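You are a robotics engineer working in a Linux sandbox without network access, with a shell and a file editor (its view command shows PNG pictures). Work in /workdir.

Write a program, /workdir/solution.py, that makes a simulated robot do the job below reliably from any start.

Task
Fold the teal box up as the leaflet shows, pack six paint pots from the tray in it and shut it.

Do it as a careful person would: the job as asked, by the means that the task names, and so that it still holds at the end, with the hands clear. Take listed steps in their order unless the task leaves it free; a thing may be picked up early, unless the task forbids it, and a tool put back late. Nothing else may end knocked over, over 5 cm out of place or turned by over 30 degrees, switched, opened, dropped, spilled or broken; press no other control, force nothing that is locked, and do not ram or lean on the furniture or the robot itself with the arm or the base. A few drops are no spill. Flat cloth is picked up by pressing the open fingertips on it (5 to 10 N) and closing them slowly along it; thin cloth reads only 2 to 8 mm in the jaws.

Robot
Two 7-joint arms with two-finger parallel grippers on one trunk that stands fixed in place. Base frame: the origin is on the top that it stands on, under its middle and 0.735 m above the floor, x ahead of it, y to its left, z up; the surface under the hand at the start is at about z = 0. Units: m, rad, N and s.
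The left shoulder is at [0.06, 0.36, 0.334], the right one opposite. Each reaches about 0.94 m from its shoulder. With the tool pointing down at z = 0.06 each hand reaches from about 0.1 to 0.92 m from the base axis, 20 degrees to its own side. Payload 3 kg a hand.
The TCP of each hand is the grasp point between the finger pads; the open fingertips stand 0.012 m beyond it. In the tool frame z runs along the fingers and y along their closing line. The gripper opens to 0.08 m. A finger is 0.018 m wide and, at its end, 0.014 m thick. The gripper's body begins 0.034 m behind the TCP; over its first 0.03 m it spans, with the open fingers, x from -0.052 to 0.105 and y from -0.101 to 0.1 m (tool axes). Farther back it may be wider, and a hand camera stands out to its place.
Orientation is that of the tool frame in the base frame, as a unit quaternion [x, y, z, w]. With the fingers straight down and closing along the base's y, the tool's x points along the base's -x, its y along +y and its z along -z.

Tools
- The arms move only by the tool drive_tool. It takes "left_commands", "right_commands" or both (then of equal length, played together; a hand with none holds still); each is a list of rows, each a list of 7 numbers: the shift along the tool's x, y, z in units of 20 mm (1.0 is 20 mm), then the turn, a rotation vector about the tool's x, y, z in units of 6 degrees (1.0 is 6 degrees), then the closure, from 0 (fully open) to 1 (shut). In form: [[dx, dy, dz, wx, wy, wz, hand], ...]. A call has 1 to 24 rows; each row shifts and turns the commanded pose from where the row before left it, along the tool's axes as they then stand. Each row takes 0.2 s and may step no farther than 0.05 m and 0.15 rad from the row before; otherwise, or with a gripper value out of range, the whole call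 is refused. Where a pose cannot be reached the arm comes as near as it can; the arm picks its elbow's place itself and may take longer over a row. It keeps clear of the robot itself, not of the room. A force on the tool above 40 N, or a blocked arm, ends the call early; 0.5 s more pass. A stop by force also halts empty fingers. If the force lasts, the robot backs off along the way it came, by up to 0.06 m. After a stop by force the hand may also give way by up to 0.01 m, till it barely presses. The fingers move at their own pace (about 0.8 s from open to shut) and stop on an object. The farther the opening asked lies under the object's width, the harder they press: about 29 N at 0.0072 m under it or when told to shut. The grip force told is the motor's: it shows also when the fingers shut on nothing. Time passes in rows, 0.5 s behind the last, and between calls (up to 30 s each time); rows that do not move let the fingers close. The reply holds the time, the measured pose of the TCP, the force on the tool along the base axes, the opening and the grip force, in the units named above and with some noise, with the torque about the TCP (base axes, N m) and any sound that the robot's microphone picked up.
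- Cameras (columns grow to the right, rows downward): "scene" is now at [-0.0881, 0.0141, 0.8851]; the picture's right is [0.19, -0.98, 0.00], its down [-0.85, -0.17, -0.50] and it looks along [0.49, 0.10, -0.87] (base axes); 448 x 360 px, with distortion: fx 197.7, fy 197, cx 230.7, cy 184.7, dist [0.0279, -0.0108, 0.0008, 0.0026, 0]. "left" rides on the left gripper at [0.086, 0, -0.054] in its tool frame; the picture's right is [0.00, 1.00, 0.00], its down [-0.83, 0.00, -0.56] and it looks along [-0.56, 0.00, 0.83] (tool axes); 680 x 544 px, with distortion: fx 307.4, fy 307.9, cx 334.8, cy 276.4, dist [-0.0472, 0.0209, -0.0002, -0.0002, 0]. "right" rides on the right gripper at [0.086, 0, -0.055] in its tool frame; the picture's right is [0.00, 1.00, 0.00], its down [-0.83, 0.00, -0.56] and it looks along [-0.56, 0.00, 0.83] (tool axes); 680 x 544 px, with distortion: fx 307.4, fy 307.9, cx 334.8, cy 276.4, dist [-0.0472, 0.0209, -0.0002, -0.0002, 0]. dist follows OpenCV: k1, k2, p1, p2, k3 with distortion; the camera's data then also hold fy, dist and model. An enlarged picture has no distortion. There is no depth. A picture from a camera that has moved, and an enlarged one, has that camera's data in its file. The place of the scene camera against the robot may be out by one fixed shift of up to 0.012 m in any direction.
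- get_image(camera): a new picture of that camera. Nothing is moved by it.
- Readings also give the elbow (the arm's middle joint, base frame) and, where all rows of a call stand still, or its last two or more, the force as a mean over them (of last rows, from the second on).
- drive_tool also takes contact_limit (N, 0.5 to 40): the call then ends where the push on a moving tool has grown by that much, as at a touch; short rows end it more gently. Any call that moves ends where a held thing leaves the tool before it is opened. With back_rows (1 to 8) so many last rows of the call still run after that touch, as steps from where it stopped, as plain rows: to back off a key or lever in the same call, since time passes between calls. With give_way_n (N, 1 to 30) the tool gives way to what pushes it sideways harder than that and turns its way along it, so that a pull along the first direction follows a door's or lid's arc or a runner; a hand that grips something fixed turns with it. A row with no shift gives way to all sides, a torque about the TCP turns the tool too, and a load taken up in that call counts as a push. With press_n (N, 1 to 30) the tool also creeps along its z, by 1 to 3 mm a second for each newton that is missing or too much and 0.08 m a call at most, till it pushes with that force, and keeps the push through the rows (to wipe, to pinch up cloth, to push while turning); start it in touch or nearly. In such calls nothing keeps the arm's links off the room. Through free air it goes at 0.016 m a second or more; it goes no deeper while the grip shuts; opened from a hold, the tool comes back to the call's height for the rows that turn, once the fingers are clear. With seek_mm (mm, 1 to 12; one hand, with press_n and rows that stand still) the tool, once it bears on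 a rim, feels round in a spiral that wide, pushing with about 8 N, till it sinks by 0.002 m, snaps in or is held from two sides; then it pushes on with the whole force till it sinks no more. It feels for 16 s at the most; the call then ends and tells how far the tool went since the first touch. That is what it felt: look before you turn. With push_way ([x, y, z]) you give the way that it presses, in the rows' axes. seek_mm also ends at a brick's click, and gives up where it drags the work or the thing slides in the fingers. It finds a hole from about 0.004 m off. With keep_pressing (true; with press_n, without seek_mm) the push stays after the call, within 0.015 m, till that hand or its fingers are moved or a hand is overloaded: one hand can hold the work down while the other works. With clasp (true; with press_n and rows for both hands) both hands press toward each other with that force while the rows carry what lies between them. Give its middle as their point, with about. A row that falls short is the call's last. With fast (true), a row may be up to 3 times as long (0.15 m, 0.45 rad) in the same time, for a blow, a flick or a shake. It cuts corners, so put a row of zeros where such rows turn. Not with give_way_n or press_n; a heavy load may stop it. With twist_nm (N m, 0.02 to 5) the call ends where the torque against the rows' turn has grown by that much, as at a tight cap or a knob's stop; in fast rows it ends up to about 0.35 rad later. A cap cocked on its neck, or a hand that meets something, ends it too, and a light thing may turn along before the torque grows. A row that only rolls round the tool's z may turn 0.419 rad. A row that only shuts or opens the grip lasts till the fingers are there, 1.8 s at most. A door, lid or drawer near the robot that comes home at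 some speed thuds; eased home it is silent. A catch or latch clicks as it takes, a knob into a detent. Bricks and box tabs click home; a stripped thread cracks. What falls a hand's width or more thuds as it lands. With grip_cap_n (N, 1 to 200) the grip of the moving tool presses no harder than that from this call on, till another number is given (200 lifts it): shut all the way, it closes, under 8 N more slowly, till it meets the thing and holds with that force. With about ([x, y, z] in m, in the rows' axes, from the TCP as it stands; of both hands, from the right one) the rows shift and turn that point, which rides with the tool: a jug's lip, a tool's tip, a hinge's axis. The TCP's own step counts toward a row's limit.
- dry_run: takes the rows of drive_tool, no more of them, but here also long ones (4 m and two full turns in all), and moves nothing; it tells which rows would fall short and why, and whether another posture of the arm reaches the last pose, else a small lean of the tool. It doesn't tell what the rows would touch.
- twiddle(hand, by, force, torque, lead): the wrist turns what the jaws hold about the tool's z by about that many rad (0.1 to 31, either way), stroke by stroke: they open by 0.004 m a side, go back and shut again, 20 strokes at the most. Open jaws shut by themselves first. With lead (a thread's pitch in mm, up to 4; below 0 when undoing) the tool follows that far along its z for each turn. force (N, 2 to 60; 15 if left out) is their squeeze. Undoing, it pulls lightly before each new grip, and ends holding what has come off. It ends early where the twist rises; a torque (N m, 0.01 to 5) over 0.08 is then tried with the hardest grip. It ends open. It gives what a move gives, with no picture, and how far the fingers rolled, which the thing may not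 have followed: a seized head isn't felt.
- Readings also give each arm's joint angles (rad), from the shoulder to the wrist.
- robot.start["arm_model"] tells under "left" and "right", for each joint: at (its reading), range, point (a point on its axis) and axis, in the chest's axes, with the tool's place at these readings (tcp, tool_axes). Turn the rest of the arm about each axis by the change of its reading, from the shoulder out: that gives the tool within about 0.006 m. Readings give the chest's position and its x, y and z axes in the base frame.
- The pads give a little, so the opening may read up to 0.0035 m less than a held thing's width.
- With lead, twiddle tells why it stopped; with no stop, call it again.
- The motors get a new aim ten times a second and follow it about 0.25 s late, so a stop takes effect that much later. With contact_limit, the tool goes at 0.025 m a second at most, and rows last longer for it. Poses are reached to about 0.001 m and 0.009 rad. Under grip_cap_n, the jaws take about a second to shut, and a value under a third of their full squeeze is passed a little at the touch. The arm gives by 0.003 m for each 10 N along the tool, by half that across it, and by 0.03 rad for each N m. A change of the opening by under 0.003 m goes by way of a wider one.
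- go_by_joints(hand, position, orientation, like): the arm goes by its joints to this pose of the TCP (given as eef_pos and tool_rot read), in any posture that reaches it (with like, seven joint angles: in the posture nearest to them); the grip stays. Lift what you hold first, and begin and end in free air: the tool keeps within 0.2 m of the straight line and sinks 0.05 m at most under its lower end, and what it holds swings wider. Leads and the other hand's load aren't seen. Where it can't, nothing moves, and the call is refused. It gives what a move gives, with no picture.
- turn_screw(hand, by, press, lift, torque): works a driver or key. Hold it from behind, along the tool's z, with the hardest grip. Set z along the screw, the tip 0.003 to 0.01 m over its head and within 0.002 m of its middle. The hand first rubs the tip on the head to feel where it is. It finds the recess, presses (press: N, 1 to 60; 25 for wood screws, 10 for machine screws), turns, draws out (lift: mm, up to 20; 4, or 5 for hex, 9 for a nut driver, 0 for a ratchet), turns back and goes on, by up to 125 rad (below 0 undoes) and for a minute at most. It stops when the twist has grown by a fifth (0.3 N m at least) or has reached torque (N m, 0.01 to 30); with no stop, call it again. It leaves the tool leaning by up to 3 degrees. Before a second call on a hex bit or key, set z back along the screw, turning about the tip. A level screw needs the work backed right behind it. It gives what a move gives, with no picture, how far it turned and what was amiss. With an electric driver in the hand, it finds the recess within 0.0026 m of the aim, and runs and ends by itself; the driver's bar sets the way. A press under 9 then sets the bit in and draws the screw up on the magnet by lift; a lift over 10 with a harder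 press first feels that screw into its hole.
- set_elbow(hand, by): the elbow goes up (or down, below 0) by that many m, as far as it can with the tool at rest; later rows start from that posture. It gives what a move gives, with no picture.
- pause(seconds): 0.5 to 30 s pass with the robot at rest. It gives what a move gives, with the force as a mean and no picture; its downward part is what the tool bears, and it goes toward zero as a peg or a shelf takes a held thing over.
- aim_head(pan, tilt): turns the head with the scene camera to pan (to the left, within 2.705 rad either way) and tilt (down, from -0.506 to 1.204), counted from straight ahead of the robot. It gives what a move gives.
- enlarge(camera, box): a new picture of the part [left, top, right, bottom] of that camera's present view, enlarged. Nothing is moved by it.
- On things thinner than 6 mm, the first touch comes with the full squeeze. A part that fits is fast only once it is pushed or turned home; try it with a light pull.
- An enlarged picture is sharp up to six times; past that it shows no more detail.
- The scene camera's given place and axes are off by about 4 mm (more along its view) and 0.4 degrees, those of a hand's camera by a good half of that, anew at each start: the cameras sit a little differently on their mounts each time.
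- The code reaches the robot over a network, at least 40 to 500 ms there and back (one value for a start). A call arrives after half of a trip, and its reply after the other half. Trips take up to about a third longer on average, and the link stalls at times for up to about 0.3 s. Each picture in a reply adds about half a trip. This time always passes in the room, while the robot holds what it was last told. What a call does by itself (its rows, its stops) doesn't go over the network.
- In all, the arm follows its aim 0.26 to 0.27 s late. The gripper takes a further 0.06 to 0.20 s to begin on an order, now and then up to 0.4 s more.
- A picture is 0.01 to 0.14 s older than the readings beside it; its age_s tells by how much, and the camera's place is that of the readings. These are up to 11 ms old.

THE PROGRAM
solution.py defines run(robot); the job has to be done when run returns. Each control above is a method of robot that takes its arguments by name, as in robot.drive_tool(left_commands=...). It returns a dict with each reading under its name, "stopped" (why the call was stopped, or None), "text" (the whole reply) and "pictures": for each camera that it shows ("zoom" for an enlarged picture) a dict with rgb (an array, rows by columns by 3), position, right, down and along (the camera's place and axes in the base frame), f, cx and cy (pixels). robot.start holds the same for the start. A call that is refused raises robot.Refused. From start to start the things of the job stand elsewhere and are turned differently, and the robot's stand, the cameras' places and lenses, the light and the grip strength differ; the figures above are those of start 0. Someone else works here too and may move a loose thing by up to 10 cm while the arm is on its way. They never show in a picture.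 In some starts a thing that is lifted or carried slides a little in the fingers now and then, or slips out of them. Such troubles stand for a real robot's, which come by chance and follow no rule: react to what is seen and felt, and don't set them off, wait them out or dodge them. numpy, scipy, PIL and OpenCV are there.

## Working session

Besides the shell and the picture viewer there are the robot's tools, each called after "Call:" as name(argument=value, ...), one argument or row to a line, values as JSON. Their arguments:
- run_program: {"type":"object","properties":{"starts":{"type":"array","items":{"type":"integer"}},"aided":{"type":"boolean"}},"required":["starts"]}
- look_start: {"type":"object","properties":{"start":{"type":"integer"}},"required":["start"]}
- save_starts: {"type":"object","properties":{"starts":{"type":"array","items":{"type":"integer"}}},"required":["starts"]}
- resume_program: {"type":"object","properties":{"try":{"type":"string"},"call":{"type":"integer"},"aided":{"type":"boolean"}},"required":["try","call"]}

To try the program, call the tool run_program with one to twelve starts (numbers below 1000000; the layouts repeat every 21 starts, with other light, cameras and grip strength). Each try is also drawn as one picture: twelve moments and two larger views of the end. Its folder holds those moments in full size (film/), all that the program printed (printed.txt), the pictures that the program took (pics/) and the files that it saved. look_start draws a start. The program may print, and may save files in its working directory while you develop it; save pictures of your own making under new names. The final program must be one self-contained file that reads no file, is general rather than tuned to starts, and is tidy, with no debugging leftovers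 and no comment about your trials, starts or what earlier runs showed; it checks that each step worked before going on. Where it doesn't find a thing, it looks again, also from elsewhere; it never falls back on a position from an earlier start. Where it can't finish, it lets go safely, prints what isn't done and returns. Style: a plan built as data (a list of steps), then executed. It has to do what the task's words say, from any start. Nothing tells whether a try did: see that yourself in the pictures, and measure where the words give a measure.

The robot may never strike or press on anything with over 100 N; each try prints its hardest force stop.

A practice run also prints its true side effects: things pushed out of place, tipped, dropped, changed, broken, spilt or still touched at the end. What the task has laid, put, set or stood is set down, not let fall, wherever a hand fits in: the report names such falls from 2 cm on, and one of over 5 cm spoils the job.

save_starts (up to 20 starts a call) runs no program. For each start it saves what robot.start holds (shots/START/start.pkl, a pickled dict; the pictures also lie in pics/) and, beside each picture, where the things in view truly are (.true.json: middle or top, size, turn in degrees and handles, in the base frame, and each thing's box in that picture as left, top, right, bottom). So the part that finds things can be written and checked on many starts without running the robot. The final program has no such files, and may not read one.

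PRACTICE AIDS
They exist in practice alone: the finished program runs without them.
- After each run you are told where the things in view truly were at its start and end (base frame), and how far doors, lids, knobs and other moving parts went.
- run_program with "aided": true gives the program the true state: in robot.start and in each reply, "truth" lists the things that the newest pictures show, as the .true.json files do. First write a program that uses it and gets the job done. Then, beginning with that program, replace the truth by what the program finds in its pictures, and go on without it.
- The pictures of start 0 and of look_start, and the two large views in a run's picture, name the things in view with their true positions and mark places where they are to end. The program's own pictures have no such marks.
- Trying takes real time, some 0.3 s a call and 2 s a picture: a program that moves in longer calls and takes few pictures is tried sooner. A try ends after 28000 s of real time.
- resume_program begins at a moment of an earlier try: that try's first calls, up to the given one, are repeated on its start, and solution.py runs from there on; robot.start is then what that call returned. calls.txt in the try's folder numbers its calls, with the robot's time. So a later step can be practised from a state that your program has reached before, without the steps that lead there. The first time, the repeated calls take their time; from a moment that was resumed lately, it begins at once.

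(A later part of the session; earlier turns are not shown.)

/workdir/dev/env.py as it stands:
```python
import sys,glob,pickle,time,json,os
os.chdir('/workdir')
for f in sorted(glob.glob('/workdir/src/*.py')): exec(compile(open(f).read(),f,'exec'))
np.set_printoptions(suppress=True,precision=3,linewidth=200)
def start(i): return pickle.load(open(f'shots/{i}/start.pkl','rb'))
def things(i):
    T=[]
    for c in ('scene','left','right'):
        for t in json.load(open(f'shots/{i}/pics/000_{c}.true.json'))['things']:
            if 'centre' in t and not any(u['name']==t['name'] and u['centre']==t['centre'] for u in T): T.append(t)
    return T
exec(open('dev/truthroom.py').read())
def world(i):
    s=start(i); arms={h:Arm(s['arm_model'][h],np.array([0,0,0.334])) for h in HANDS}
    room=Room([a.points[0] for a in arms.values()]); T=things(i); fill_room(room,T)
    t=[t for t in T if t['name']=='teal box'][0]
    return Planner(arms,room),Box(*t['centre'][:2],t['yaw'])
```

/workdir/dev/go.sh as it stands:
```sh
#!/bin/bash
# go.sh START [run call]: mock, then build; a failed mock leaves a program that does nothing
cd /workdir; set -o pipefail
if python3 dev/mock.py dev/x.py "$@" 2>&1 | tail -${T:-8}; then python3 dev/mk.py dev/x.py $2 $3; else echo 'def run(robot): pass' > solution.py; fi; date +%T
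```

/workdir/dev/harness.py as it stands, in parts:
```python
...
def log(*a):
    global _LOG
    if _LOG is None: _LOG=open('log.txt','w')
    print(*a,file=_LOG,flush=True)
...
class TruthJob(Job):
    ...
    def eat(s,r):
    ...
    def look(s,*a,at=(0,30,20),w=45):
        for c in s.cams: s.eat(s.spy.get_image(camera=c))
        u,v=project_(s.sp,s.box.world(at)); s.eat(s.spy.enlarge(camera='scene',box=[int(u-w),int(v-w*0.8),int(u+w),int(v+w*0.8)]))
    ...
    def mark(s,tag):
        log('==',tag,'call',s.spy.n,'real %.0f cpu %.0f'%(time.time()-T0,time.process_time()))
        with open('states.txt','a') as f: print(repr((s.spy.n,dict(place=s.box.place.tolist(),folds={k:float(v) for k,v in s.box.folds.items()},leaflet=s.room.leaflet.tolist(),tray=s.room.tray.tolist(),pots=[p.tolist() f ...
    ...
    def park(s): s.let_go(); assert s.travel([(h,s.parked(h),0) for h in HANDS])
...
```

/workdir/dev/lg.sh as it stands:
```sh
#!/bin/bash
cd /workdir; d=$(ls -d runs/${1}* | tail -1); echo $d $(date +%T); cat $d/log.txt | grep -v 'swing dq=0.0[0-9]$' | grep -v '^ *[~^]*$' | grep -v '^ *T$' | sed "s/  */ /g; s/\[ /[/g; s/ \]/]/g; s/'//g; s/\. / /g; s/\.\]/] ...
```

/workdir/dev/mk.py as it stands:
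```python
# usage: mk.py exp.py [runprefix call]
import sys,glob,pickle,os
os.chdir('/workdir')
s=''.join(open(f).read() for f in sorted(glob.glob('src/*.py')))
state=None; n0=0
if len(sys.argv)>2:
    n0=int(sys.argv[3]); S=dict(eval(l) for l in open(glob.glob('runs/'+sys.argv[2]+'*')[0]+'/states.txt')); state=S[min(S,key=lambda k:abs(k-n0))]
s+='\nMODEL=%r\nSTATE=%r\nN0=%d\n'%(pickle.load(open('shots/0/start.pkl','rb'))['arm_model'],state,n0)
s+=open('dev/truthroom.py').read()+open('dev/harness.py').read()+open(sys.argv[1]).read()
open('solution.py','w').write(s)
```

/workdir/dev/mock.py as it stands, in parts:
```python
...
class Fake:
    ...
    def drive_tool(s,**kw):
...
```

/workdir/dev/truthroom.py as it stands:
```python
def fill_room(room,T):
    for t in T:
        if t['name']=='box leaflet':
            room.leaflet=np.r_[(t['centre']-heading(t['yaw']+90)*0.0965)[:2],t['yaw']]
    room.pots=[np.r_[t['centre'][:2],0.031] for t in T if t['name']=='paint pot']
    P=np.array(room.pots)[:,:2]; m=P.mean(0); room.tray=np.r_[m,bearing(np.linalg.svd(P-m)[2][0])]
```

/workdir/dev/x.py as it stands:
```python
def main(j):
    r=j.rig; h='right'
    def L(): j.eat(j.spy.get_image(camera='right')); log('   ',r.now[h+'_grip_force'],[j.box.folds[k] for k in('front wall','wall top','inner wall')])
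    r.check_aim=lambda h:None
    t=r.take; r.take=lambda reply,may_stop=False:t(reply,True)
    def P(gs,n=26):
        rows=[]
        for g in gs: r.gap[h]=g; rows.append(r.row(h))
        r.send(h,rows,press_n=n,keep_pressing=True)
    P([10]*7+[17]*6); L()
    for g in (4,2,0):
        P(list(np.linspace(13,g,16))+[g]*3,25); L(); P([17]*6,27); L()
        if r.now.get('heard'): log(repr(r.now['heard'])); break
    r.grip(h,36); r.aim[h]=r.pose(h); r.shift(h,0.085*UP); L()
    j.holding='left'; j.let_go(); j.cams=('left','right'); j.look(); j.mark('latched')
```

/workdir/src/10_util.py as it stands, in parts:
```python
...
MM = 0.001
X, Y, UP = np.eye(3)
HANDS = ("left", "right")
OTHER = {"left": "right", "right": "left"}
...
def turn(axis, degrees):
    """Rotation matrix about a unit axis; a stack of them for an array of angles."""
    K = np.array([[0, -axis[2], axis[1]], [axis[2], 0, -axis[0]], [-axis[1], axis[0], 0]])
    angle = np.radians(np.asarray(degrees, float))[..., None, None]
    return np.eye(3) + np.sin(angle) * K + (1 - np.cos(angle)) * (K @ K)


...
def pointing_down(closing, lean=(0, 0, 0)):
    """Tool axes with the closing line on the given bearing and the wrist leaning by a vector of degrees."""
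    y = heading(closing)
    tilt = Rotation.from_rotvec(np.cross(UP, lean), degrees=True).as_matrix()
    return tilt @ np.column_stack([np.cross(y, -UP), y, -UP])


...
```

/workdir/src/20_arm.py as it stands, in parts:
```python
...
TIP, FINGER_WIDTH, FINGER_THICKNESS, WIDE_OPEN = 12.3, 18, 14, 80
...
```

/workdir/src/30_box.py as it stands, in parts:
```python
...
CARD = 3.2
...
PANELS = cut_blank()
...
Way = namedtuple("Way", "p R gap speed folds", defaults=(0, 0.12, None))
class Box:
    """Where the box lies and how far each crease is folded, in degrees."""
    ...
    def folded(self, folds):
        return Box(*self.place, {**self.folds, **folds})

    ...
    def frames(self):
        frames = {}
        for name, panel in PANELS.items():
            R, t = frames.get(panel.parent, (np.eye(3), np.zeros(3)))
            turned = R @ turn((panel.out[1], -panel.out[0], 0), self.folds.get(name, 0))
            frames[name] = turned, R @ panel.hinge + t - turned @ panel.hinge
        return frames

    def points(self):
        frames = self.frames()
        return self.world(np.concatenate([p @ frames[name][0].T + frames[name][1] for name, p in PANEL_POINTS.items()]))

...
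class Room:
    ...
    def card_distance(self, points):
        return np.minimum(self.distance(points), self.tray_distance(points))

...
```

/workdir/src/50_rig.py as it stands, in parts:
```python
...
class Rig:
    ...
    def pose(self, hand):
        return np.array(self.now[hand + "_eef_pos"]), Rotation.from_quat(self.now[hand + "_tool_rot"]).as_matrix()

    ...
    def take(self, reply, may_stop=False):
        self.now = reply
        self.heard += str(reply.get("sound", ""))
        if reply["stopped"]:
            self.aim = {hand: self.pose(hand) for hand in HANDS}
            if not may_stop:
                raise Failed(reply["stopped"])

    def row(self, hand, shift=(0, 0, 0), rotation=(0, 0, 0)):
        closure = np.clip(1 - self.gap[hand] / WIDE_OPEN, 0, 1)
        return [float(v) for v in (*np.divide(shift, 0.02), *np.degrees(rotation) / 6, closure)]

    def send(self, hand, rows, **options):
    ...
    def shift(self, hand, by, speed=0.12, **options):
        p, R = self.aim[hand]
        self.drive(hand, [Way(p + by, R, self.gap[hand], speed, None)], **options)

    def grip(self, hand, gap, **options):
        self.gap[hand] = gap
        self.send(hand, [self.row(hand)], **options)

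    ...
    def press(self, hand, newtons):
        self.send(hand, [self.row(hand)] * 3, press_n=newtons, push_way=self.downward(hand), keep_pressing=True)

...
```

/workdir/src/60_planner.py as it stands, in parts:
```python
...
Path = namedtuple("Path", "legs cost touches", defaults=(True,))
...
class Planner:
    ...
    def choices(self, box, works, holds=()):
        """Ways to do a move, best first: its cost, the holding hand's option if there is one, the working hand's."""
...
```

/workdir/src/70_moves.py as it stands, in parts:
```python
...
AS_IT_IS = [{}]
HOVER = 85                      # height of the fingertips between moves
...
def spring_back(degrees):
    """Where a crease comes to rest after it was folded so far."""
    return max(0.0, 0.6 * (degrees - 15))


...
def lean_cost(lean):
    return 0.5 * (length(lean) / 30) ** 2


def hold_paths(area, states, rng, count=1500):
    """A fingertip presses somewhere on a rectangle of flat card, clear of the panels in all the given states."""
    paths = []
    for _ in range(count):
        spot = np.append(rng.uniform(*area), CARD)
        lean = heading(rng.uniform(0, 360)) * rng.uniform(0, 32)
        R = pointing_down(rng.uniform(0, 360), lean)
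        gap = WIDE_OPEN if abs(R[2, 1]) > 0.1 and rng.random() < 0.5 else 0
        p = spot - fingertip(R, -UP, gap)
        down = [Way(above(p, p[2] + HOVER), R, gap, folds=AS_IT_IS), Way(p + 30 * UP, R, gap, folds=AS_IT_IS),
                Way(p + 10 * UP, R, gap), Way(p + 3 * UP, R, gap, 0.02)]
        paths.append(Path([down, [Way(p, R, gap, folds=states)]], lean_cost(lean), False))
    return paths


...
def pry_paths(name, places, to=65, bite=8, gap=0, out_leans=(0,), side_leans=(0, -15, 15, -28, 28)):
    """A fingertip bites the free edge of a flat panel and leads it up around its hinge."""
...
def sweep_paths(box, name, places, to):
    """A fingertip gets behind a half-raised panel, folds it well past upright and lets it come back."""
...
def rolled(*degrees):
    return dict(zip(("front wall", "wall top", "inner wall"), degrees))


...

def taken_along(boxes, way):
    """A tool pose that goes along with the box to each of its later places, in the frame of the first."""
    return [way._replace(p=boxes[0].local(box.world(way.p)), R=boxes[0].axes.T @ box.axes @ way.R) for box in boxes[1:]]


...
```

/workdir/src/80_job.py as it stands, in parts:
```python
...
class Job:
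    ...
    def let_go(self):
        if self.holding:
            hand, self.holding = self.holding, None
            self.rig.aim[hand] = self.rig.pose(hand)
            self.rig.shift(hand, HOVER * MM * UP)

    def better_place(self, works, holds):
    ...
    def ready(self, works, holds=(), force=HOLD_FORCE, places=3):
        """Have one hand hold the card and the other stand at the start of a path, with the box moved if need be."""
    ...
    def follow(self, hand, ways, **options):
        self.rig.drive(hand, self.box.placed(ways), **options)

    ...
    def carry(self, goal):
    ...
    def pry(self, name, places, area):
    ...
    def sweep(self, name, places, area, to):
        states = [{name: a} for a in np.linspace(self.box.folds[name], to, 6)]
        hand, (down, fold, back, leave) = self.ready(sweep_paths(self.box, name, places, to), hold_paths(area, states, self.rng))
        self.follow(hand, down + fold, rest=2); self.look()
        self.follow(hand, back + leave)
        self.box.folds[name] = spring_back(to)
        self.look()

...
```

Call:
resume_program(
  try="038_start11",
  call=220,
  aided=true,
)

```text
start 11: the program ran to its end; ended at 468 s after 22 calls; force stops 0; side effects: none; picture: runs/046_start11/film.png
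truly, at the start (base frame, m): teal box middle [0.196, 0.149, 0.002], turned -61.0 degrees; paint pot middle [0.165, -0.119, 0.018], turned -57.0 degrees; teal box inside top [0.197, 0.15, 0.003], turned -61.0 degrees; paint pot middle [0.257, -0.151, 0.018], turned -55.0 degrees; paint pot middle [0.101, -0.149, 0.018], turned -85.0 degrees; paint pot middle [0.13, -0.21, 0.018], turned -71.0 degrees; paint pot middle [0.193, -0.181, 0.018], turned -83.0 degrees; paint pot middle [0.228, -0.09, 0.018], turned -69.0 degrees; folded blue t-shirt middle [0.326, -0.467, 0.031], turned -89.0 degrees; folded green t-shirt middle [0.328, -0.463, 0.01], turned -91.0 degrees; box leaflet middle [0.641, 0.166, 0.133], turned -101.0 degrees; teal box right lid wing middle [0.421, 0.161, 0.002], turned to 0.0 degrees (shut 90.0, open 0.0); teal box right back ear middle [0.338, 0.103, 0.002], turned to 0.0 degrees (shut 90.0, open 0.0)
truly, at the end (base frame, m): teal box middle [0.355, 0.2, 0.002], turned -2.0 degrees; paint pot middle [0.165, -0.119, 0.018], turned -57.0 degrees; teal box inside top [0.355, 0.201, 0.003], turned -2.0 degrees; paint pot middle [0.257, -0.151, 0.018], turned -55.0 degrees; paint pot middle [0.101, -0.149, 0.018], turned -85.0 degrees; paint pot middle [0.13, -0.21, 0.018], turned -71.0 degrees; paint pot middle [0.193, -0.181, 0.018], turned -83.0 degrees; paint pot middle [0.228, -0.09, 0.018], turned -69.0 degrees; teal box inner wall middle [0.352, 0.113, 0.056], turned to 70.1 degrees (shut 90.0, open 0.0); teal box wall top middle [0.351, 0.09, 0.044], turned to 38.8 degrees (shut 90.0, open 0.0); teal box front wall middle [0.351, 0.106, 0.021], turned to 49.8 degrees (shut 90.0, open 0.0); teal box left front ear middle [0.292,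 0.123, 0.032], turned to 79.2 degrees (shut 90.0, open 0.0); teal box right front ear middle [0.412, 0.119, 0.032], turned to 79.2 degrees (shut 90.0, open 0.0); teal box left back ear middle [0.297, 0.283, 0.031], turned to 74.6 degrees (shut 90.0, open 0.0); teal box right back ear middle [0.419, 0.278, 0.031], turned to 74.9 degrees (shut 90.0, open 0.0); teal box left side middle [0.267, 0.203, 0.027], turned to 80.3 degrees (shut 90.0, open 0.0)
truly, parts that move: teal box right lid wing turns from 90 (shut) to 0 (open) degrees: 0 at the start, 0 to 0 on the way, 0 at the end; teal box right back ear turns from 90 (shut) to 0 (open) degrees: 0 at the start, 0 to 77.5 on the way, 74.9 at the end; teal box inner wall turns from 90 (shut) to 0 (open) degrees: 129.9 at the start, 70.1 to 129.9 on the way, 70.1 at the end; teal box front wall turns from 90 (shut) to 0 (open) degrees: 90.6 at the start, 49.8 to 90.6 on the way, 49.8 at the end; teal box wall top turns from 90 (shut) to 0 (open) degrees: 37.7 at the start, 37.7 to 69.6 on the way, 38.8 at the end; teal box back wall turns from 90 (shut) to 0 (open) degrees: 0.2 at the start, 0.2 to 2 on the way, 2 at the end; teal box right front ear turns from 90 (shut) to 0 (open) degrees: 90.1 at the start, 79.2 to 90.1 on the way, 79.2 at the end; teal box left front ear turns from 90 (shut) to 0 (open) degrees: 90.1 at the start, 79.2 to 90.1 on the way, 79.2 at the end
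```

```bash
cd /workdir; dev/lg.sh
```

```text
runs/046_start11 20:06:16
222 t440 r [1.3 -71 22] F [-2.1 -7.4 22.5] M o17.2 h12
 T @[0.355 0.201 -2] FW=90 IW=105 WT=66 RFE=90 LFE=90 LBE=75 RBE=76
 0.0 [90.4, 66.2, 104.7]
224 t445 r [1.4 -72.7 21.8] F [-2.9 -9.7 25.2] M o9.2 h12
 T @[0.355 0.202 -2] IW=110 WT=70
 29.8 [90.0, 69.5, 110.5]
226 t448 r [1.4 -72.4 21.8] F [-1.4 -11.2 26] M o17.1 h12
 T @[0.355 0.202 -2] IW=109
 0.0 [90.0, 69.3, 109.1]
228 t454 r [1.6 -73.3 21.9] F [-1.6 -10.7 25] M o9.1 h12
 T @[0.355 0.202 -2] IW=111
 39.2 [90.0, 69.3, 110.8]
230 t456 r [1.9 -72.5 21.7] F [-1.8 -11.8 26.4] M o16.8 h12
 T @[0.355 0.202 -2] IW=106
 0.0 [90.0, 69.4, 106.1]
232 t461 r [2.1 -72.9 21.8] F [-0.7 -9.4 24.9] M o8.5 h12
 T @[0.355 0.202 -2] IW=110 LBE=77 RBE=77
 39.1 [90.0, 69.6, 110.5]
234 t463 r [2.4 -72.2 21.8] F [-1.6 -11.9 26.2] M o16.8 h12
 T @[0.355 0.203 -2] IW=109
 0.1 [90.0, 69.4, 109.0]
236 t464 r [2.3 -73.1 21.7] F [-2.5 -9.8 25] M o35.7 h12
237 t466 r [-0.9 -72.6 95.5] F [-0.1 0.7 0.5] M o35.7 h13
 T @[0.355 0.2 -2] tilt2 IW=73 BW=2 WT=40 FW=50 LFE=88 RFE=88
 0.1 [50.5, 40.0, 72.6]
239 t468 l [-0.4 91.1 134.7] F [-0.7 0.4 0.2] M o41.6 h1
 T @[0.355 0.2 -2] IW=70 WT=39 LFE=79 RFE=79 LBE=75 RBE=75 LS=80
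 T @[0.355 0.2 -2]
 T @[0.355 0.2 -2]
== latched call 242 real 58 cpu 1
```

```bash
cd /workdir; python3 - <<'E'
s=open('dev/x.py').read()
s=s.replace("P(list(np.linspace(13,g,16))+[g]*3,25); L(); P([17]*6,27); L()","P(list(np.linspace(13,g,10))+[g]*2,27); L(); P(list(np.linspace(6,9,12)),29); L(); P(list(np.linspace(9,13,12)),29); L()")
open('dev/x.py','w').write(s)
E
python3 dev/mk.py dev/x.py 038 220
```

```text
(no output)
```

Call:
resume_program(
  try="038_start11",
  call=220,
  aided=true,
)

```text
start 11: the program ran to its end; ended at 480 s after 28 calls; force stops 0; side effects: none; picture: runs/047_start11/film.png
truly, at the start (base frame, m): teal box middle [0.196, 0.149, 0.002], turned -61.0 degrees; paint pot middle [0.165, -0.119, 0.018], turned -57.0 degrees; teal box inside top [0.197, 0.15, 0.003], turned -61.0 degrees; paint pot middle [0.257, -0.151, 0.018], turned -55.0 degrees; paint pot middle [0.101, -0.149, 0.018], turned -85.0 degrees; paint pot middle [0.13, -0.21, 0.018], turned -71.0 degrees; paint pot middle [0.193, -0.181, 0.018], turned -83.0 degrees; paint pot middle [0.228, -0.09, 0.018], turned -69.0 degrees; folded blue t-shirt middle [0.326, -0.467, 0.031], turned -89.0 degrees; folded green t-shirt middle [0.328, -0.463, 0.01], turned -91.0 degrees; box leaflet middle [0.641, 0.166, 0.133], turned -101.0 degrees; teal box right lid wing middle [0.421, 0.161, 0.002], turned to 0.0 degrees (shut 90.0, open 0.0); teal box right back ear middle [0.338, 0.103, 0.002], turned to 0.0 degrees (shut 90.0, open 0.0)
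truly, at the end (base frame, m): teal box middle [0.355, 0.203, 0.002], turned -2.0 degrees; paint pot middle [0.165, -0.119, 0.018], turned -57.0 degrees; teal box inside top [0.356, 0.205, 0.003], turned -2.0 degrees; paint pot middle [0.257, -0.151, 0.018], turned -55.0 degrees; paint pot middle [0.101, -0.149, 0.018], turned -85.0 degrees; paint pot middle [0.13, -0.21, 0.018], turned -71.0 degrees; paint pot middle [0.193, -0.181, 0.018], turned -83.0 degrees; paint pot middle [0.228, -0.09, 0.018], turned -69.0 degrees; teal box inner wall middle [0.352, 0.117, 0.056], turned to 69.8 degrees (shut 90.0, open 0.0); teal box wall top middle [0.351, 0.094, 0.044], turned to 39.4 degrees (shut 90.0, open 0.0); teal box front wall middle [0.352, 0.11, 0.021], turned to 49.8 degrees (shut 90.0, open 0.0); teal box left front ear middle [0.293, 0.127, 0.031], turned to 79.3 degrees (shut 90.0, open 0.0); teal box right front ear middle [0.412, 0.122, 0.031], turned to 79.3 degrees (shut 90.0, open 0.0); teal box left back ear middle [0.298, 0.286, 0.031], turned to 74.8 degrees (shut 90.0, open 0.0); teal box right back ear middle [0.42, 0.281, 0.031], turned to 74.9 degrees (shut 90.0, open 0.0); teal box left side middle [0.267, 0.207, 0.027], turned to 80.5 degrees (shut 90.0, open 0.0)
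truly, parts that move: teal box right lid wing turns from 90 (shut) to 0 (open) degrees: 0 at the start, 0 to 0 on the way, 0 at the end; teal box right back ear turns from 90 (shut) to 0 (open) degrees: 0 at the start, 0 to 78.6 on the way, 74.9 at the end; teal box inner wall turns from 90 (shut) to 0 (open) degrees: 129.9 at the start, 69.8 to 129.9 on the way, 69.8 at the end; teal box front wall turns from 90 (shut) to 0 (open) degrees: 90.6 at the start, 49.8 to 90.6 on the way, 49.8 at the end; teal box wall top turns from 90 (shut) to 0 (open) degrees: 37.7 at the start, 37.7 to 71.4 on the way, 39.4 at the end; teal box back wall turns from 90 (shut) to 0 (open) degrees: 0.2 at the start, 0.2 to 0.2 on the way, 0.2 at the end; teal box right front ear turns from 90 (shut) to 0 (open) degrees: 90.1 at the start, 79.3 to 90.1 on the way, 79.3 at the end; teal box left front ear turns from 90 (shut) to 0 (open) degrees: 90.1 at the start, 79.3 to 90.1 on the way, 79.3 at the end
```

```bash
cd /workdir; dev/lg.sh
```

```text
runs/047_start11 20:10:45
222 t440 r [1.3 -71 22] F [-2.1 -7.4 22.5] M o17.2 h12
 T @[0.355 0.201 -2] FW=90 IW=105 WT=66 RFE=90 LFE=90 LBE=75 RBE=76
 0.0 [90.4, 66.2, 104.7]
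224 t444 r [1.4 -72.7 21.8] F [-3.5 -10.9 27.6] M o9.2 h12
 T @[0.355 0.202 -2] IW=110 WT=70
 29.6 [90.0, 69.5, 110.5]
226 t448 r [1.4 -72.9 21.8] F [-3 -12.6 28.1] M o10.6 h12
 T @[0.355 0.202 -2] IW=108
 11.9 [89.8, 69.7, 108.3]
228 t452 r [1.8 -72.2 21.9] F [-1.8 -12.2 28.5] M o18.4 h12
 T @[0.355 0.202 -2]
 0.0 [90.0, 69.4, 109.0]
230 t456 r [2.2 -73.1 21.8] F [-1.2 -10.6 27.1] M o8.9 h12
 T @[0.355 0.202 -2] IW=110 LBE=76
 23.0 [90.0, 69.9, 110.2]
232 t460 r [2.1 -72.9 21.6] F [-1.5 -11.8 29.5] M o9.0 h12
 T @[0.355 0.203 -2] WT=71 RBE=77
 43.6 [89.9, 70.8, 109.4]
234 t464 r [2.1 -73.2 21.6] F [-2.8 -12.3 28.6] M o12.9 h12
 T @[0.355 0.203 -2] IW=108
 0.1 [89.8, 71.1, 107.6]
236 t467 r [2.3 -73.6 21.7] F [-1.5 -11.2 27.3] M o9.0 h12
 T @[0.355 0.203 -2] IW=109
 38.1 [89.9, 70.9, 109.2]
238 t470 r [2.3 -73.3 21.6] F [-1.9 -11.4 29.1] M o9.8 h12
 T @[0.355 0.203 -2]
 6.4 [89.9, 70.6, 108.9]
240 t475 r [2.3 -73 21.6] F [-0.9 -10.3 28.7] M o13.5 h12
 T @[0.356 0.203 -2] IW=108 LBE=78
 0.1 [89.8, 71.3, 107.5]
242 t476 r [1.3 -72.8 21.6] F [-0.3 -9.3 28.4] M o35.8 h12
243 t478 r [-1.4 -72.3 93.5] F [-0.8 0.2 -0.2] M o35.8 h12
 T @[0.355 0.203 -2] IW=73 WT=40 FW=51 RFE=88
 0.1 [50.7, 39.7, 72.8]
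245 t479 l [0 88 134] F [-0.4 -0.4 -0.3] M o41.6 h0
 T @[0.355 0.203 -2] IW=70 LFE=79 RFE=79 LBE=75 RBE=75 LS=80
 T @[0.355 0.203 -2]
 T @[0.355 0.203 -2]
== latched call 248 real 102 cpu 1
```

```bash
cd /workdir; cat > dev/x.py <<'E'
def main(j):
    r=j.rig; h='right'
    def L(): j.eat(j.spy.get_image(camera='right')); log('   ',r.now[h+'_grip_force'],[j.box.folds[k] for k in('front wall','wall top','inner wall','left side','right side')])
    r.check_aim=lambda h:None
    t=r.take; r.take=lambda reply,may_stop=False:t(reply,True)
    def P(gs,n=26,**o):
        rows=[]
        for g in gs: r.gap[h]=g; rows.append(r.row(h))
        r.send(h,rows,press_n=n,keep_pressing=True,**o)
    P([10]*7+[17]*6); L()
    r.gap['left']=47; r.press('left',12); j.look()
    for g in (4,2):
        P([11]*3+[7.5]*3+[4]*3,26); L(); P([9.5]*7,29); L(); P([14]*7,29); L()
        if 'click' in r.heard: break
    r.grip(h,36); L()
    if 'click' not in r.heard: return
    r.aim[h]=r.pose(h); r.shift(h,0.085*UP); L()
    j.holding='left'; j.let_go(); j.cams=('left','right'); j.look(); j.mark('latched')
E
sed -i 's/reply.get("sound", "")/reply.get("heard", "")/' src/50_rig.py
python3 dev/mk.py dev/x.py 038 220
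```

```text
(no output)
```

Call:
resume_program(
  try="038_start11",
  call=220,
  aided=true,
)

```text
start 11: the program ran to its end; ended at 462 s after 25 calls; force stops 1, the hardest at 40 N; side effects: none; picture: runs/048_start11/film.png
truly, at the start (base frame, m): teal box middle [0.196, 0.149, 0.002], turned -61.0 degrees; paint pot middle [0.165, -0.119, 0.018], turned -57.0 degrees; teal box inside top [0.197, 0.15, 0.003], turned -61.0 degrees; paint pot middle [0.257, -0.151, 0.018], turned -55.0 degrees; paint pot middle [0.101, -0.149, 0.018], turned -85.0 degrees; paint pot middle [0.13, -0.21, 0.018], turned -71.0 degrees; paint pot middle [0.193, -0.181, 0.018], turned -83.0 degrees; paint pot middle [0.228, -0.09, 0.018], turned -69.0 degrees; folded blue t-shirt middle [0.326, -0.467, 0.031], turned -89.0 degrees; folded green t-shirt middle [0.328, -0.463, 0.01], turned -91.0 degrees; box leaflet middle [0.641, 0.166, 0.133], turned -101.0 degrees; teal box right lid wing middle [0.421, 0.161, 0.002], turned to 0.0 degrees (shut 90.0, open 0.0); teal box right back ear middle [0.338, 0.103, 0.002], turned to 0.0 degrees (shut 90.0, open 0.0)
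truly, at the end (base frame, m): teal box middle [0.356, 0.202, 0.002], turned -2.0 degrees; paint pot middle [0.165, -0.119, 0.018], turned -57.0 degrees; teal box inside top [0.356, 0.204, 0.003], turned -2.0 degrees; paint pot middle [0.257, -0.151, 0.018], turned -55.0 degrees; paint pot middle [0.101, -0.149, 0.018], turned -85.0 degrees; paint pot middle [0.13, -0.21, 0.018], turned -71.0 degrees; paint pot middle [0.193, -0.181, 0.018], turned -83.0 degrees; paint pot middle [0.228, -0.09, 0.018], turned -69.0 degrees; teal box wall top middle [0.353, 0.129, 0.053], turned to 87.1 degrees (shut 90.0, open 0.0); teal box inner wall middle [0.353, 0.133, 0.028], turned to 92.1 degrees (shut 90.0, open 0.0); teal box front wall middle [0.353, 0.126, 0.027], turned to 89.4 degrees (shut 90.0, open 0.0); teal box right front ear middle [0.408, 0.127, 0.027], turned to 89.6 degrees (shut 90.0, open 0.0); teal box left front ear middle [0.298, 0.131, 0.027], turned to 89.6 degrees (shut 90.0, open 0.0); teal box left back ear middle [0.302, 0.285, 0.027], turned to 74.8 degrees (shut 90.0, open 0.0); teal box right back ear middle [0.415, 0.281, 0.027], turned to 75.1 degrees (shut 90.0, open 0.0); teal box right side middle [0.44, 0.199, 0.027], turned to 89.2 degrees (shut 90.0, open 0.0)
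truly, parts that move: teal box right lid wing turns from 90 (shut) to 0 (open) degrees: 0 at the start, 0 to 0 on the way, 0 at the end; teal box right back ear turns from 90 (shut) to 0 (open) degrees: 0 at the start, 0 to 76.4 on the way, 75.1 at the end; teal box inner wall turns from 90 (shut) to 0 (open) degrees: 129.9 at the start, 92 to 129.9 on the way, 92.1 at the end; teal box front wall turns from 90 (shut) to 0 (open) degrees: 90.6 at the start, 89.4 to 90.6 on the way, 89.4 at the end; teal box wall top turns from 90 (shut) to 0 (open) degrees: 37.7 at the start, 37.7 to 88 on the way, 87.1 at the end; teal box back wall turns from 90 (shut) to 0 (open) degrees: 0.2 at the start, 0.1 to 0.2 on the way, 0.1 at the end; teal box right front ear turns from 90 (shut) to 0 (open) degrees: 90.1 at the start, 89.6 to 90.5 on the way, 89.6 at the end; teal box left front ear turns from 90 (shut) to 0 (open) degrees: 90.1 at the start, 89.6 to 90.2 on the way, 89.6 at the end
```

```bash
cd /workdir; dev/lg.sh
```

```text
runs/048_start11 20:14:59
222 t440 r [1.3 -71 22] F [-2.1 -7.4 22.5] M o17.2 h12
 T @[0.355 0.201 -2] FW=90 IW=105 WT=66 RFE=90 LFE=90 LBE=75 RBE=76
 0.0 [90.4, 66.2, 104.7, 73.9, 79.5]
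224 t442 l [0.7 92.2 54.3] F [-1.5 5.9 13.1] M o44.9 h26
 T @[0.355 0.202 -2] IW=99 WT=72 LBE=74 RBE=74
226 t444 r [1 -73.6 21.8] F [-1.8 -8 27] M o9.3 h13 stopped in row 5 (right hand): the force on the tool passed its limit at 40 N (the readings are from after the stop); the commanded pose is now the measured one
 T @[0.355 0.202 -2] IW=109
 12.9 [90.1, 70.7, 109.4, 73.9, 79.5]
228 t446 r [1.3 -72.5 21.8] F [-6.2 -10.2 25.5] M o11.3 h6
 T @[0.355 0.202 -2] WT=69
 3.8 [90.5, 69.0, 109.3, 73.9, 79.5]
230 t448 r [1.6 -72 21.8] F [-5.7 -11.7 29.1] M o14.2 h5
 T @[0.355 0.202 -2]
 0.1 [90.6, 69.0, 109.2, 73.9, 79.5]
232 t452 r [2.1 -72.4 21.4] F [-4.2 -8.6 26] M o9.1 h6
 T @[0.355 0.203 -2] IW=106 WT=74 LBE=76 RBE=76
 26.9 [90.3, 73.9, 106.3, 73.9, 79.5]
234 t454 r [2.2 -73 20.1] F [-3.8 -8 27.6] M o10.0 h5 heard: click, click
 T @[0.356 0.203 -2] IW=95 WT=86
 6.5 [90.2, 85.6, 94.9, 73.9, 79.5]
236 t456 r [1.4 -72 19.5] F [-3.7 -6.9 28.5] M o14.1 h5
 T @[0.356 0.203 -2] IW=92 WT=88
 0.0 [90.6, 88.0, 92.0, 73.9, 79.5]
238 t458 r [1.4 -72 19.5] F [-3.6 -7.6 28.3] M o36.0 h5
 T @[0.356 0.203 -2]
 0.0 [90.6, 88.0, 92.0, 73.9, 79.5]
240 t459 r [-0.2 -72.9 91.2] F [-0.4 -0.5 0] M o36.0 h5
 T @[0.356 0.203 -2]
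 0.3 [89.4, 87.1, 92.1, 73.9, 79.5]
242 t461 l [-0.7 89.5 139.5] F [-0 1.1 0.2] M o46.7 h-0
 T @[0.356 0.202 -2] RBE=75 RS=89
 T @[0.356 0.202 -2]
 T @[0.356 0.202 -2]
== latched call 245 real 71 cpu 1
```

```bash
cd /workdir
python3 - <<'E'
s=open('src/50_rig.py').read()
s=s.replace('''    def grip(self, hand''','''    def lift(self, hand, height):
        """Go straight up from a pose in which the arm may be bent by its own push."""
        rows = [self.row(hand, 0.02 * UP @ self.aim[hand][1])] * int(np.ceil(height / 0.02))
        self.take(self.robot.drive_tool(**{hand + "_commands": rows}))
        self.aim[hand] = self.pose(hand)

    def grip(self, hand''')
open('src/50_rig.py','w').write(s)
s=open('src/80_job.py').read()
s=s.replace('''            self.rig.aim[hand] = self.rig.pose(hand)
            self.rig.shift(hand, HOVER * MM * UP)
''','''            self.rig.lift(hand, HOVER * MM)
''').replace("            self.rig.shift(hand, HOVER * MM * UP)\n","            self.rig.lift(hand, HOVER * MM)\n")
open('src/80_job.py','w').write(s)
E
cat > dev/t11.py <<'E'
exec(open('/workdir/dev/env.py').read())
pl,box=world(11); rng=np.random.default_rng(0)
F={**rolled(90,90,90),'left side':90,'right side':90,'left front ear':90,'right front ear':90,'left back ear':75,'right back ear':75}
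def jobs():
    for n,area,pre in (('right lid wing',((-60,150),(20,250)),{}),('left lid wing',((-20,150),(60,250)),{'right lid wing':88}),('lid flap',((-45,135),(45,225)),{'right lid wing':88,'left lid wing':88})):
        b=Box(0,0,0,{**F,**pre,n:25})
        yield pre,pry_paths(n,(-15,0,15)),hold_paths(area,[{n:35},{n:65}],rng,300)
        yield {**pre,n:25},sweep_paths(b,n,(0,),168),hold_paths(area,[{n:a} for a in(30,90,130,168)],rng,300)
J=list(jobs())
for place in eval(sys.argv[1]):
    b=Box(*place,F); t=time.time()
    print(place,'room %.3f'%pl.room.card_distance(b.points()).min(),[ '%.1f%s'%(c[0],c[-1].hand[0]) if len(c)>1 else '-' for pre,w,h in J for c in [next(pl.choices(b.folded(pre),w,h),[0])]],'%.0fs'%(time.time()-t),flush=True)
E
python3 dev/t11.py "[(0.356,0.202,-2),(0.38,0.05,0),(0.24,0.08,-35),(0.2,0.08,-55),(0.17,0.09,-75),(0.35,0.38,180),(0.38,0.1,75),(0.39,0.0,25)]"
```

```text
(0.356, 0.202, -2) room 0.095 ['1.3l', '-', '1.5l', '3.4l', '1.0l', '1.6l'] 3s
(0.38, 0.05, 0) room 0.042 ['-', '-', '2.7r', '2.3r', '0.9l', '1.3l'] 4s
(0.24, 0.08, -35) room 0.015 ['1.9r', '1.5r', '1.4l', '1.9l', '1.0l', '1.2l'] 4s
(0.2, 0.08, -55) room 0.029 ['1.0r', '1.4r', '0.9l', '1.8l', '1.0l', '1.9l'] 5s
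(0.17, 0.09, -75) room 0.031 ['0.5r', '0.9r', '0.6l', '0.7l', '-', '-'] 4s
(0.35, 0.38, 180) room 0.064 ['1.2r', '1.3r', '-', '2.6l', '1.0r', '0.9r'] 4s
(0.38, 0.1, 75) room 0.052 ['2.5l', '-', '2.2r', '-', '-', '-'] 3s
(0.39, 0.0, 25) room 0.012 ['0.7l', '0.8l', '1.1r', '2.0r', '2.1l', '3.0l'] 5s
```

```bash
cd /workdir; cat > dev/x.py <<'E'
def main(j):
    j.box.folds.update({**rolled(90,90,90),'left side':90,'right side':90})
    j.carry(np.array((0.225,0.095,-42))); j.mark('carried')
    for n,area,to in (('right lid wing',((-60,150),(20,250)),170),('left lid wing',((-20,150),(60,250)),160),('lid flap',((-45,135),(45,225)),168)):
        j.pry(n,(-15,0,15),area); j.sweep(n,(-15,0,15),area,to); j.let_go(); j.cams=HANDS; j.look(); j.cams=(); j.mark(n)
    j.park(); j.look(); j.mark('creased')
E
T=12 dev/go.sh 11 048 245
```

```text
 r c0.01 p[ 72. -44.] cam-93 lean[-0. -0.] gap0 
== carried t=20 calls 11 cpu 0 [  0.225   0.095 -42.   ]
 l c0.58 p[-58. 232.] cam154 lean[-15.  12.] gap0  r c0.62 p[142. 203.] cam90 lean[ -0. -15.] gap0 
 l c0.33 p[-59. 281.] cam15 lean[ -4. -10.] gap80  r c0.70 p[132. 200.] cam-43 lean[ -0. -21.] gap0 
== right lid wing t=71 calls 32 cpu 7 [  0.225   0.095 -42.   ]
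 r c0.08 p[ 89. 191.] cam120 lean[-7. -7.] gap80  l c1.01 p[-142.  196.] cam90 lean[-0. 15.] gap0 
 r c0.06 p[ 90. 164.] cam-75 lean[-9.  3.] gap80  l c1.35 p[-135.  212.] cam87 lean[-14.  21.] gap0 
== left lid wing t=122 calls 54 cpu 12 [  0.225   0.095 -42.   ]
 r c0.13 p[-23. 142.] cam-87 lean[  1. -14.] gap0  l c0.20 p[ 12. 334.] cam180 lean[15. -0.] gap0 
 r c0.22 p[  6. 135.] cam-74 lean[ 11. -10.] gap0  l c0.54 p[-10. 326.] cam136 lean[-0. 15.] gap0 
== lid flap t=164 calls 73 cpu 16 [  0.225   0.095 -42.   ]
== creased t=170 calls 75 cpu 16 [  0.225   0.095 -42.   ]
20:21:39
```

Call:
resume_program(
  try="048_start11",
  call=245,
  aided=true,
)

```text
start 11: the program ran to its end; ended at 669 s after 100 calls; force stops 1, the hardest at 40 N; side effects: none; picture: runs/049_start11/film.png
truly, at the start (base frame, m): teal box middle [0.196, 0.149, 0.002], turned -61.0 degrees; paint pot middle [0.165, -0.119, 0.018], turned -57.0 degrees; teal box inside top [0.197, 0.15, 0.003], turned -61.0 degrees; paint pot middle [0.257, -0.151, 0.018], turned -55.0 degrees; paint pot middle [0.101, -0.149, 0.018], turned -85.0 degrees; paint pot middle [0.13, -0.21, 0.018], turned -71.0 degrees; paint pot middle [0.193, -0.181, 0.018], turned -83.0 degrees; paint pot middle [0.228, -0.09, 0.018], turned -69.0 degrees; folded blue t-shirt middle [0.326, -0.467, 0.031], turned -89.0 degrees; folded green t-shirt middle [0.328, -0.463, 0.01], turned -91.0 degrees; box leaflet middle [0.641, 0.166, 0.133], turned -101.0 degrees; teal box right lid wing middle [0.421, 0.161, 0.002], turned to 0.0 degrees (shut 90.0, open 0.0); teal box right back ear middle [0.338, 0.103, 0.002], turned to 0.0 degrees (shut 90.0, open 0.0)
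truly, at the end (base frame, m): teal box middle [0.226, 0.099, 0.002], turned -42.0 degrees; paint pot middle [0.165, -0.119, 0.018], turned -57.0 degrees; teal box inside top [0.227, 0.1, 0.003], turned -42.0 degrees; paint pot middle [0.257, -0.151, 0.018], turned -55.0 degrees; paint pot middle [0.101, -0.149, 0.018], turned -85.0 degrees; paint pot middle [0.13, -0.21, 0.018], turned -71.0 degrees; paint pot middle [0.193, -0.181, 0.018], turned -83.0 degrees; paint pot middle [0.228, -0.09, 0.018], turned -69.0 degrees; folded blue t-shirt middle [0.326, -0.467, 0.031], turned -89.0 degrees; folded green t-shirt middle [0.328, -0.463, 0.01], turned -91.0 degrees; teal box lid flap middle [0.408, 0.299, 0.023], turned to 90.0 degrees (shut 90.0, open 0.0); teal box left lid wing middle [0.302, 0.303, 0.021], turned to 86.5 degrees (shut 90.0, open 0.0); teal box lid middle [0.36, 0.246, 0.002], turned to 0.1 degrees (shut 90.0, open 0.0); teal box right lid wing middle [0.421, 0.195, 0.021], turned to 90.7 degrees (shut 90.0, open 0.0); teal box left back ear middle [0.238, 0.196, 0.027], turned to 74.7 degrees (shut 90.0, open 0.0); teal box back wall middle [0.295, 0.174, 0.002], turned to -0.1 degrees (shut 90.0, open 0.0)
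truly, parts that move: teal box right lid wing turns from 90 (shut) to 0 (open) degrees: 0 at the start, 0 to 168.1 on the way, 90.7 at the end; teal box right back ear turns from 90 (shut) to 0 (open) degrees: 0 at the start, 0 to 76.4 on the way, 74.8 at the end; teal box inner wall turns from 90 (shut) to 0 (open) degrees: 129.9 at the start, 92 to 129.9 on the way, 92.1 at the end; teal box front wall turns from 90 (shut) to 0 (open) degrees: 90.6 at the start, 89.4 to 90.6 on the way, 89.4 at the end; teal box wall top turns from 90 (shut) to 0 (open) degrees: 37.7 at the start, 37.7 to 88 on the way, 86.9 at the end; teal box back wall turns from 90 (shut) to 0 (open) degrees: 0.2 at the start, -0.2 to 0.2 on the way, -0.1 at the end; teal box right front ear turns from 90 (shut) to 0 (open) degrees: 90.1 at the start, 89.6 to 90.5 on the way, 89.6 at the end; teal box left front ear turns from 90 (shut) to 0 (open) degrees: 90.1 at the start, 89.6 to 90.2 on the way, 89.6 at the end
```

```bash
cd /workdir; dev/lg.sh
```

```text
runs/049_start11 20:27:58
 opt r c0.01 p[72 -44] cam-93 lean[-0 -0] gap0
250 t472 r [84 -30.1 97.5] F [0.2 -0.3 0] M o56.1 h-0
251 t473 r [84.7 -29.4 39.4] F [0.4 -0.2 0.5] M o56.1 h1
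252 t474 r [84.7 -29.4 40.1] F [0.4 -0.2 0.4] M o2.6 h-0
253 t480 r [-81.6 -188.4 39.9] F [0.3 0.2 1.3] M o2.6 h0
254 t481 r [-81.5 -188.2 39.9] F [-0.1 -0.6 -0] M o2.6 h0
255 t482 r [-81.5 -188.2 39.8] F [-0 0.3 -0.4] M o39.6 h-0
256 t483 r [-82.8 -189 96.1] F [0 -0.7 0.3] M o39.6 h0
 T @[0.226 0.095 -42] RS=90 RFE=90 WT=87 IW=92 FW=89 RBE=75 LFE=90
== carried call 257 real 80 cpu 1
 opt l c0.46 p[-87 256] cam85 lean[18 16] gap80
 opt r c0.77 p[142 199] cam90 lean[-0 -27] gap0
261 t500 l [-87.4 256.4 115.9] F [0.3 -0 0] M o79.7 h-0
262 t501 r [142.3 198.9 97.4] F [-0.4 0.3 -0.1] M o0.0 h0
263 t503 l [-87.3 255.5 34.6] F [1 -0.3 -1.1] M o79.7 h0
264 t504 l [-87.2 255.6 27.3] F [-4.3 -0.9 14.3] M o78.6 h-0
265 t507 r [142.5 199.7 16.7] F [-0 -0.6 -0.2] M o0.0 h23
266 t508 r [142.4 199.6 15] F [0.6 0.5 -0.7] M o0.0 h24
267 t509 r [142.2 199.2 15] F [0.7 1.6 2.9] M o0.0 h24
268 t510 r [142.2 199.1 15] F [0.4 1.2 3.1] M o0.0 h23
269 t511 r [142.2 199.1 15] F [1 1 1.1] M o0.0 h24
270 t514 r [135.2 198.5 15.1] F [16.2 -3.5 2.9] M o0.0 h24
271 t517 r [129.3 198.3 97.2] F [1 0.1 0.7] M o0.0 h24
 T @[0.225 0.096 -42] RLW=24 LBE=75
273 t520 l [-84.8 255.3 121.7] F [0.1 0.1 0.6] M o79.4 h-1
 opt l c0.33 p[-16 296] cam160 lean[-9 -7] gap80
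 opt r c0.74 p[133 200] cam-43 lean[-0 -21] gap0
275 t532 l swing dq=0.10
277 t538 l [-16.6 295.6 28.6] F [-0.7 -0.5 -0.8] M o79.4 h-0
278 t539 l [-15.9 295.6 21.8] F [0.9 1.4 14.1] M o78.8 h-0
279 t545 r [63.8 199.2 23.6] F [2.8 -1.2 4.2] M o0.0 h24
280 t546 r [63.8 199.2 23.6] F [2.8 -1.4 4.1] M o0.0 h24
 T @[0.224 0.096 -43] RLW=168
282 t548 r [112.3 199.6 97.7] F [-0.8 -0 0] M o0.0 h25
 T @[0.224 0.096 -43] RLW=91
284 t550 l [-19.9 295.1 115.1] F [-0.4 0.7 -0.6] M o79.5 h0
 T @[0.224 0.096 -43]
 T @[0.224 0.096 -43]
 T @[0.224 0.096 -43]
== right lid wing call 287 real 169 cpu 10
 opt r c0.06 p[107 147] cam-96 lean[-8 5] gap80
 opt l c0.81 p[-142 230] cam90 lean[-0 -0] gap0
291 t561 r [107.8 146.7 109] F [0.2 0.1 0.1] M o80.1 h0
292 t563 l [-142.9 229.5 96.9] F [-0 -0 -0] M o0.1 h0
293 t565 r [108 146.7 27.6] F [0.3 1.1 -0.2] M o80.1 h0
294 t566 r [107.5 148.4 20.8] F [1 -4.7 11.8] M o79.4 h-0
295 t569 l [-141.8 229.2 14.7] F [-0.4 0.3 -0.6] M o0.1 h24
296 t570 l [-141.8 229.2 12.8] F [-0 -0.4 -0.4] M o0.1 h25
297 t573 l [-132.9 231.3 12.8] F [-20.1 7.2 3.3] M o0.1 h26
298 t577 l [-130 229.7 99] F [0.6 -0.2 -0.6] M o0.1 h25
 T @[0.227 0.097 -43] LLW=23
300 t579 r [103.7 144.4 108] F [-0.5 -0.2 -0.8] M o80.1 h1
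 opt r c0.06 p[90 164] cam-75 lean[-9 3] gap80
 opt l c1.30 p[-136 212] cam87 lean[-14 21] gap0
304 t592 r [90.1 164.3 26.1] F [-0.2 0.1 0.6] M o80.1 h-1
305 t593 r [89.9 165.5 19.9] F [2.1 -3.8 12.4] M o79.5 h-0
306 t598 l [-67.7 212.4 24.8] F [-2.9 0 1.6] M o0.1 h24
307 t599 l [-67.7 212.4 24.9] F [-2 -0.9 2.2] M o0.1 h24
 T @[0.225 0.099 -43] LLW=160
309 t602 l [-118.2 212.5 96.8] F [0.3 -0.4 -0.1] M o0.1 h24
 T @[0.225 0.099 -43] LLW=86
311 t604 r [90.9 163.4 106.4] F [0.7 -1 0.9] M o79.9 h-0
 T @[0.224 0.098 -43]
 T @[0.224 0.098 -43]
 T @[0.224 0.098 -43]
== left lid wing call 314 real 249 cpu 17
 opt r c0.01 p[31 130] cam-100 lean[1 2] gap0
 opt l c0.14 p[-15 334] cam-0 lean[-0 -0] gap0
316 t612 l swing dq=0.13
318 t617 r [31.1 129.9 100.3] F [-0.2 0.1 -0] M o0.1 h0
319 t619 r [31 130.2 18.8] F [-0 -0.4 0.5] M o0.1 h1
320 t620 r [30.8 131.2 15.2] F [1.4 -5.9 16.5] M o0.1 h0
321 t623 l [-14.7 334 15.6] F [0.8 -0.5 0.5] M o0.1 h25
322 t624 l [-14.9 334.1 13.1] F [0.1 -0.1 1.1] M o0.1 h25
323 t627 l [-17.6 326.1 13.7] F [-3.7 18.6 -0] M o0.1 h25
324 t630 l [-15.8 320.4 98.7] F [0.1 -0.4 0.1] M o0.1 h25
 T @[0.225 0.098 -42] FLAP=24
326 t632 r [32.1 129.5 104.4] F [-0.2 0.2 0.9] M o0.1 h-0
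 opt r c0.08 p[74 103] cam44 lean[-7 6] gap80
 opt l c0.48 p[5 327] cam136 lean[-0 15] gap0
331 t647 r [74.4 103.2 109] F [0.2 0.1 -0.1] M o80.1 h0
332 t649 r [75.5 102.3 26.6] F [-0.3 -0.7 0.4] M o80.1 h1
333 t651 r [75 104.7 20.1] F [1.7 -4.6 12.6] M o78.8 h0
334 t656 l [5.2 256.3 19.9] F [-1.8 2.9 5] M o0.1 h24
335 t657 l [5.2 256.3 19.9] F [-2 2.1 4.3] M o0.1 h24
 T @[0.227 0.099 -42] FLAP=166
337 t659 l [4 305.5 97.3] F [-0.2 -1 -0.7] M o0.1 h24
 T @[0.227 0.099 -42] FLAP=90
339 t661 r [70.1 102 109] F [-0.1 0.2 0] M o80.1 h0
 T @[0.226 0.099 -42]
 T @[0.226 0.099 -42]
 T @[0.226 0.099 -42]
== lid flap call 342 real 335 cpu 25
 T @[0.226 0.099 -42]
== creased call 345 real 344 cpu 25
```

```bash
cd /workdir
python3 - <<'E'
s=open('src/70_moves.py').read()
s=s.replace('def hold_paths(area, states, rng, count=1500):','def hold_paths(area, states, rng, count=1500, height=CARD):').replace('rng.uniform(*area), CARD)','rng.uniform(*area), height)')
s=s.replace('''def taken_along(''','''def raise_paths(to=68):
    """The jaws pinch a standing wing and swing the lid up around the foot of the back wall."""
    paths, hinge = [], PANELS["back wall"].hinge
    for x, y, half, lean in itertools.product((-79.5, 79.5), (200, 220), (0, 180), (26, 34, 42)):
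        tool = pointing_down(half, lean * Y)

        def at(angle, gap, back=0, **more):
            R = turn(X, angle)
            return Way(hinge + R @ ((x, y, 33) - back * tool[:, 2] - hinge), R @ tool, gap, 0.08, **more)

        rest = spring_back(to)
        down = [at(0, 40, back, folds=AS_IT_IS) for back in (70, 0)]
        up = [at(a, 0, folds=[{"back wall": a}] if i % 6 == 5 else None) for i, a in enumerate(np.linspace(0, to, 19)[1:])]
        back = [at(a, 0) for a in np.linspace(to, rest, 9)[1:]]
        paths.append(Path([down, up, back, [at(rest, 30, 70, folds=[{"back wall": rest}])]], abs(lean - 34) / 40))
    return paths


def lid_folds(swing):
    """How a swing of the lid from flat (0) to shut (180) is shared between its two creases."""
    back = np.interp(swing, (0, 30, 110, 150, 180), (0, 30, 76, 86, 90))
    return {"back wall": back, "lid": swing - back}


def shut_paths(start, half_way):
    """The rear finger pushes the lid over and down, and the front finger tucks the flap in behind the front wall."""
    paths = []
    for x, half, side in itertools.product((-20, 0, 20), (90, 270), (0, -15, 15)):
        def at(swing, gap, lean=0, off=(0, 0, 0), speed=0.07, checked=False):
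            R, t = Box(0, 0, 0, lid_folds(swing)).frames()["lid"]
            tip = R @ (x, 270.5, 0) + t - 33 * (UP if swing < 90 else R @ Y)
            tool = pointing_down(half, side * X + lean * Y)
            p = tip + off - TIP * tool[:, 2] - gap / 2 * tool[:, 1] * np.sign(tool[1, 1])
            return Way(p, tool, gap, speed, [lid_folds(swing)] if checked else None)

        down = [at(start, 70, off=(0, 16, z), checked=True) for z in (90, 0)]
        over = [at(a, 70, checked=i % 4 == 0) for i, a in enumerate(np.linspace(start, half_way, 13))]
        tuck = [at(145, 56, -8), at(156, 30, -15, speed=0.04)]
        shut = [at(167, 30, -15, speed=0.02), at(171, 50, -5, speed=0.02), at(176, 50, 4, speed=0.02), at(180, 50, 4, speed=0.01)]
        paths.append(Path([down, over, tuck, shut], lean_cost(side * X) + abs(x) / 200))
    return paths


def taken_along(''')
open('src/70_moves.py','w').write(s)
E
cat > dev/x.py <<'E'
def main(j):
    j.box.folds.update({**rolled(90,90,90),'left side':90,'right side':90}); r=j.rig
    A=((-65,-73.3),(65,-73.3))
    h,(down,up,back,leave)=j.ready(raise_paths(),hold_paths(A,AS_IT_IS,j.rng,height=54.5),15)
    j.follow(h,down); r.grip(h,0)
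    for i in range(0,18,3): j.follow(h,up[i:i+3]); j.look()
    j.follow(h,back); r.grip(h,30); j.follow(h,leave); j.box.folds['back wall']=30; j.look(); j.let_go(); j.mark('raised')
    h,(down,over,tuck,shut)=j.ready(shut_paths(j.box.folds['back wall']+j.box.folds.get('lid',0),130),hold_paths(A,AS_IT_IS,j.rng,height=54.5),15)
    j.follow(h,down+over[:5]); j.look(); j.follow(h,over[5:9]); j.look(); j.follow(h,over[9:]); j.look()
    o=OTHER[h]; j.holding=None; r.lift(o,0.03); r.shift(o,j.box.axes@(0,-0.1,0.05)); j.mark('half')
    j.cams=(h,)
    for w in tuck+shut: j.follow(h,[w]); j.look()
    r.press(h,15); j.look(); r.lift(h,0.08); j.look()
E
T=12 dev/go.sh 11 049 345
```

```text
== raised t=37 calls 22 cpu 11 [  0.226   0.099 -42.   ]
Traceback (most recent call last):
  File "/workdir/dev/mock.py", line 50, in <module>
    main(j)
    ~~~~^^^
  File "<string>", line 8, in main
  File "/workdir/src/80_job.py", line 90, in ready
    self.move_box(self.better_place(works, holds))
                  ~~~~~~~~~~~~~~~~~^^^^^^^^^^^^^^
  File "/workdir/src/80_job.py", line 82, in better_place
    raise Failed("out of the arms' reach")
Failed: out of the arms' reach
20:30:57
```

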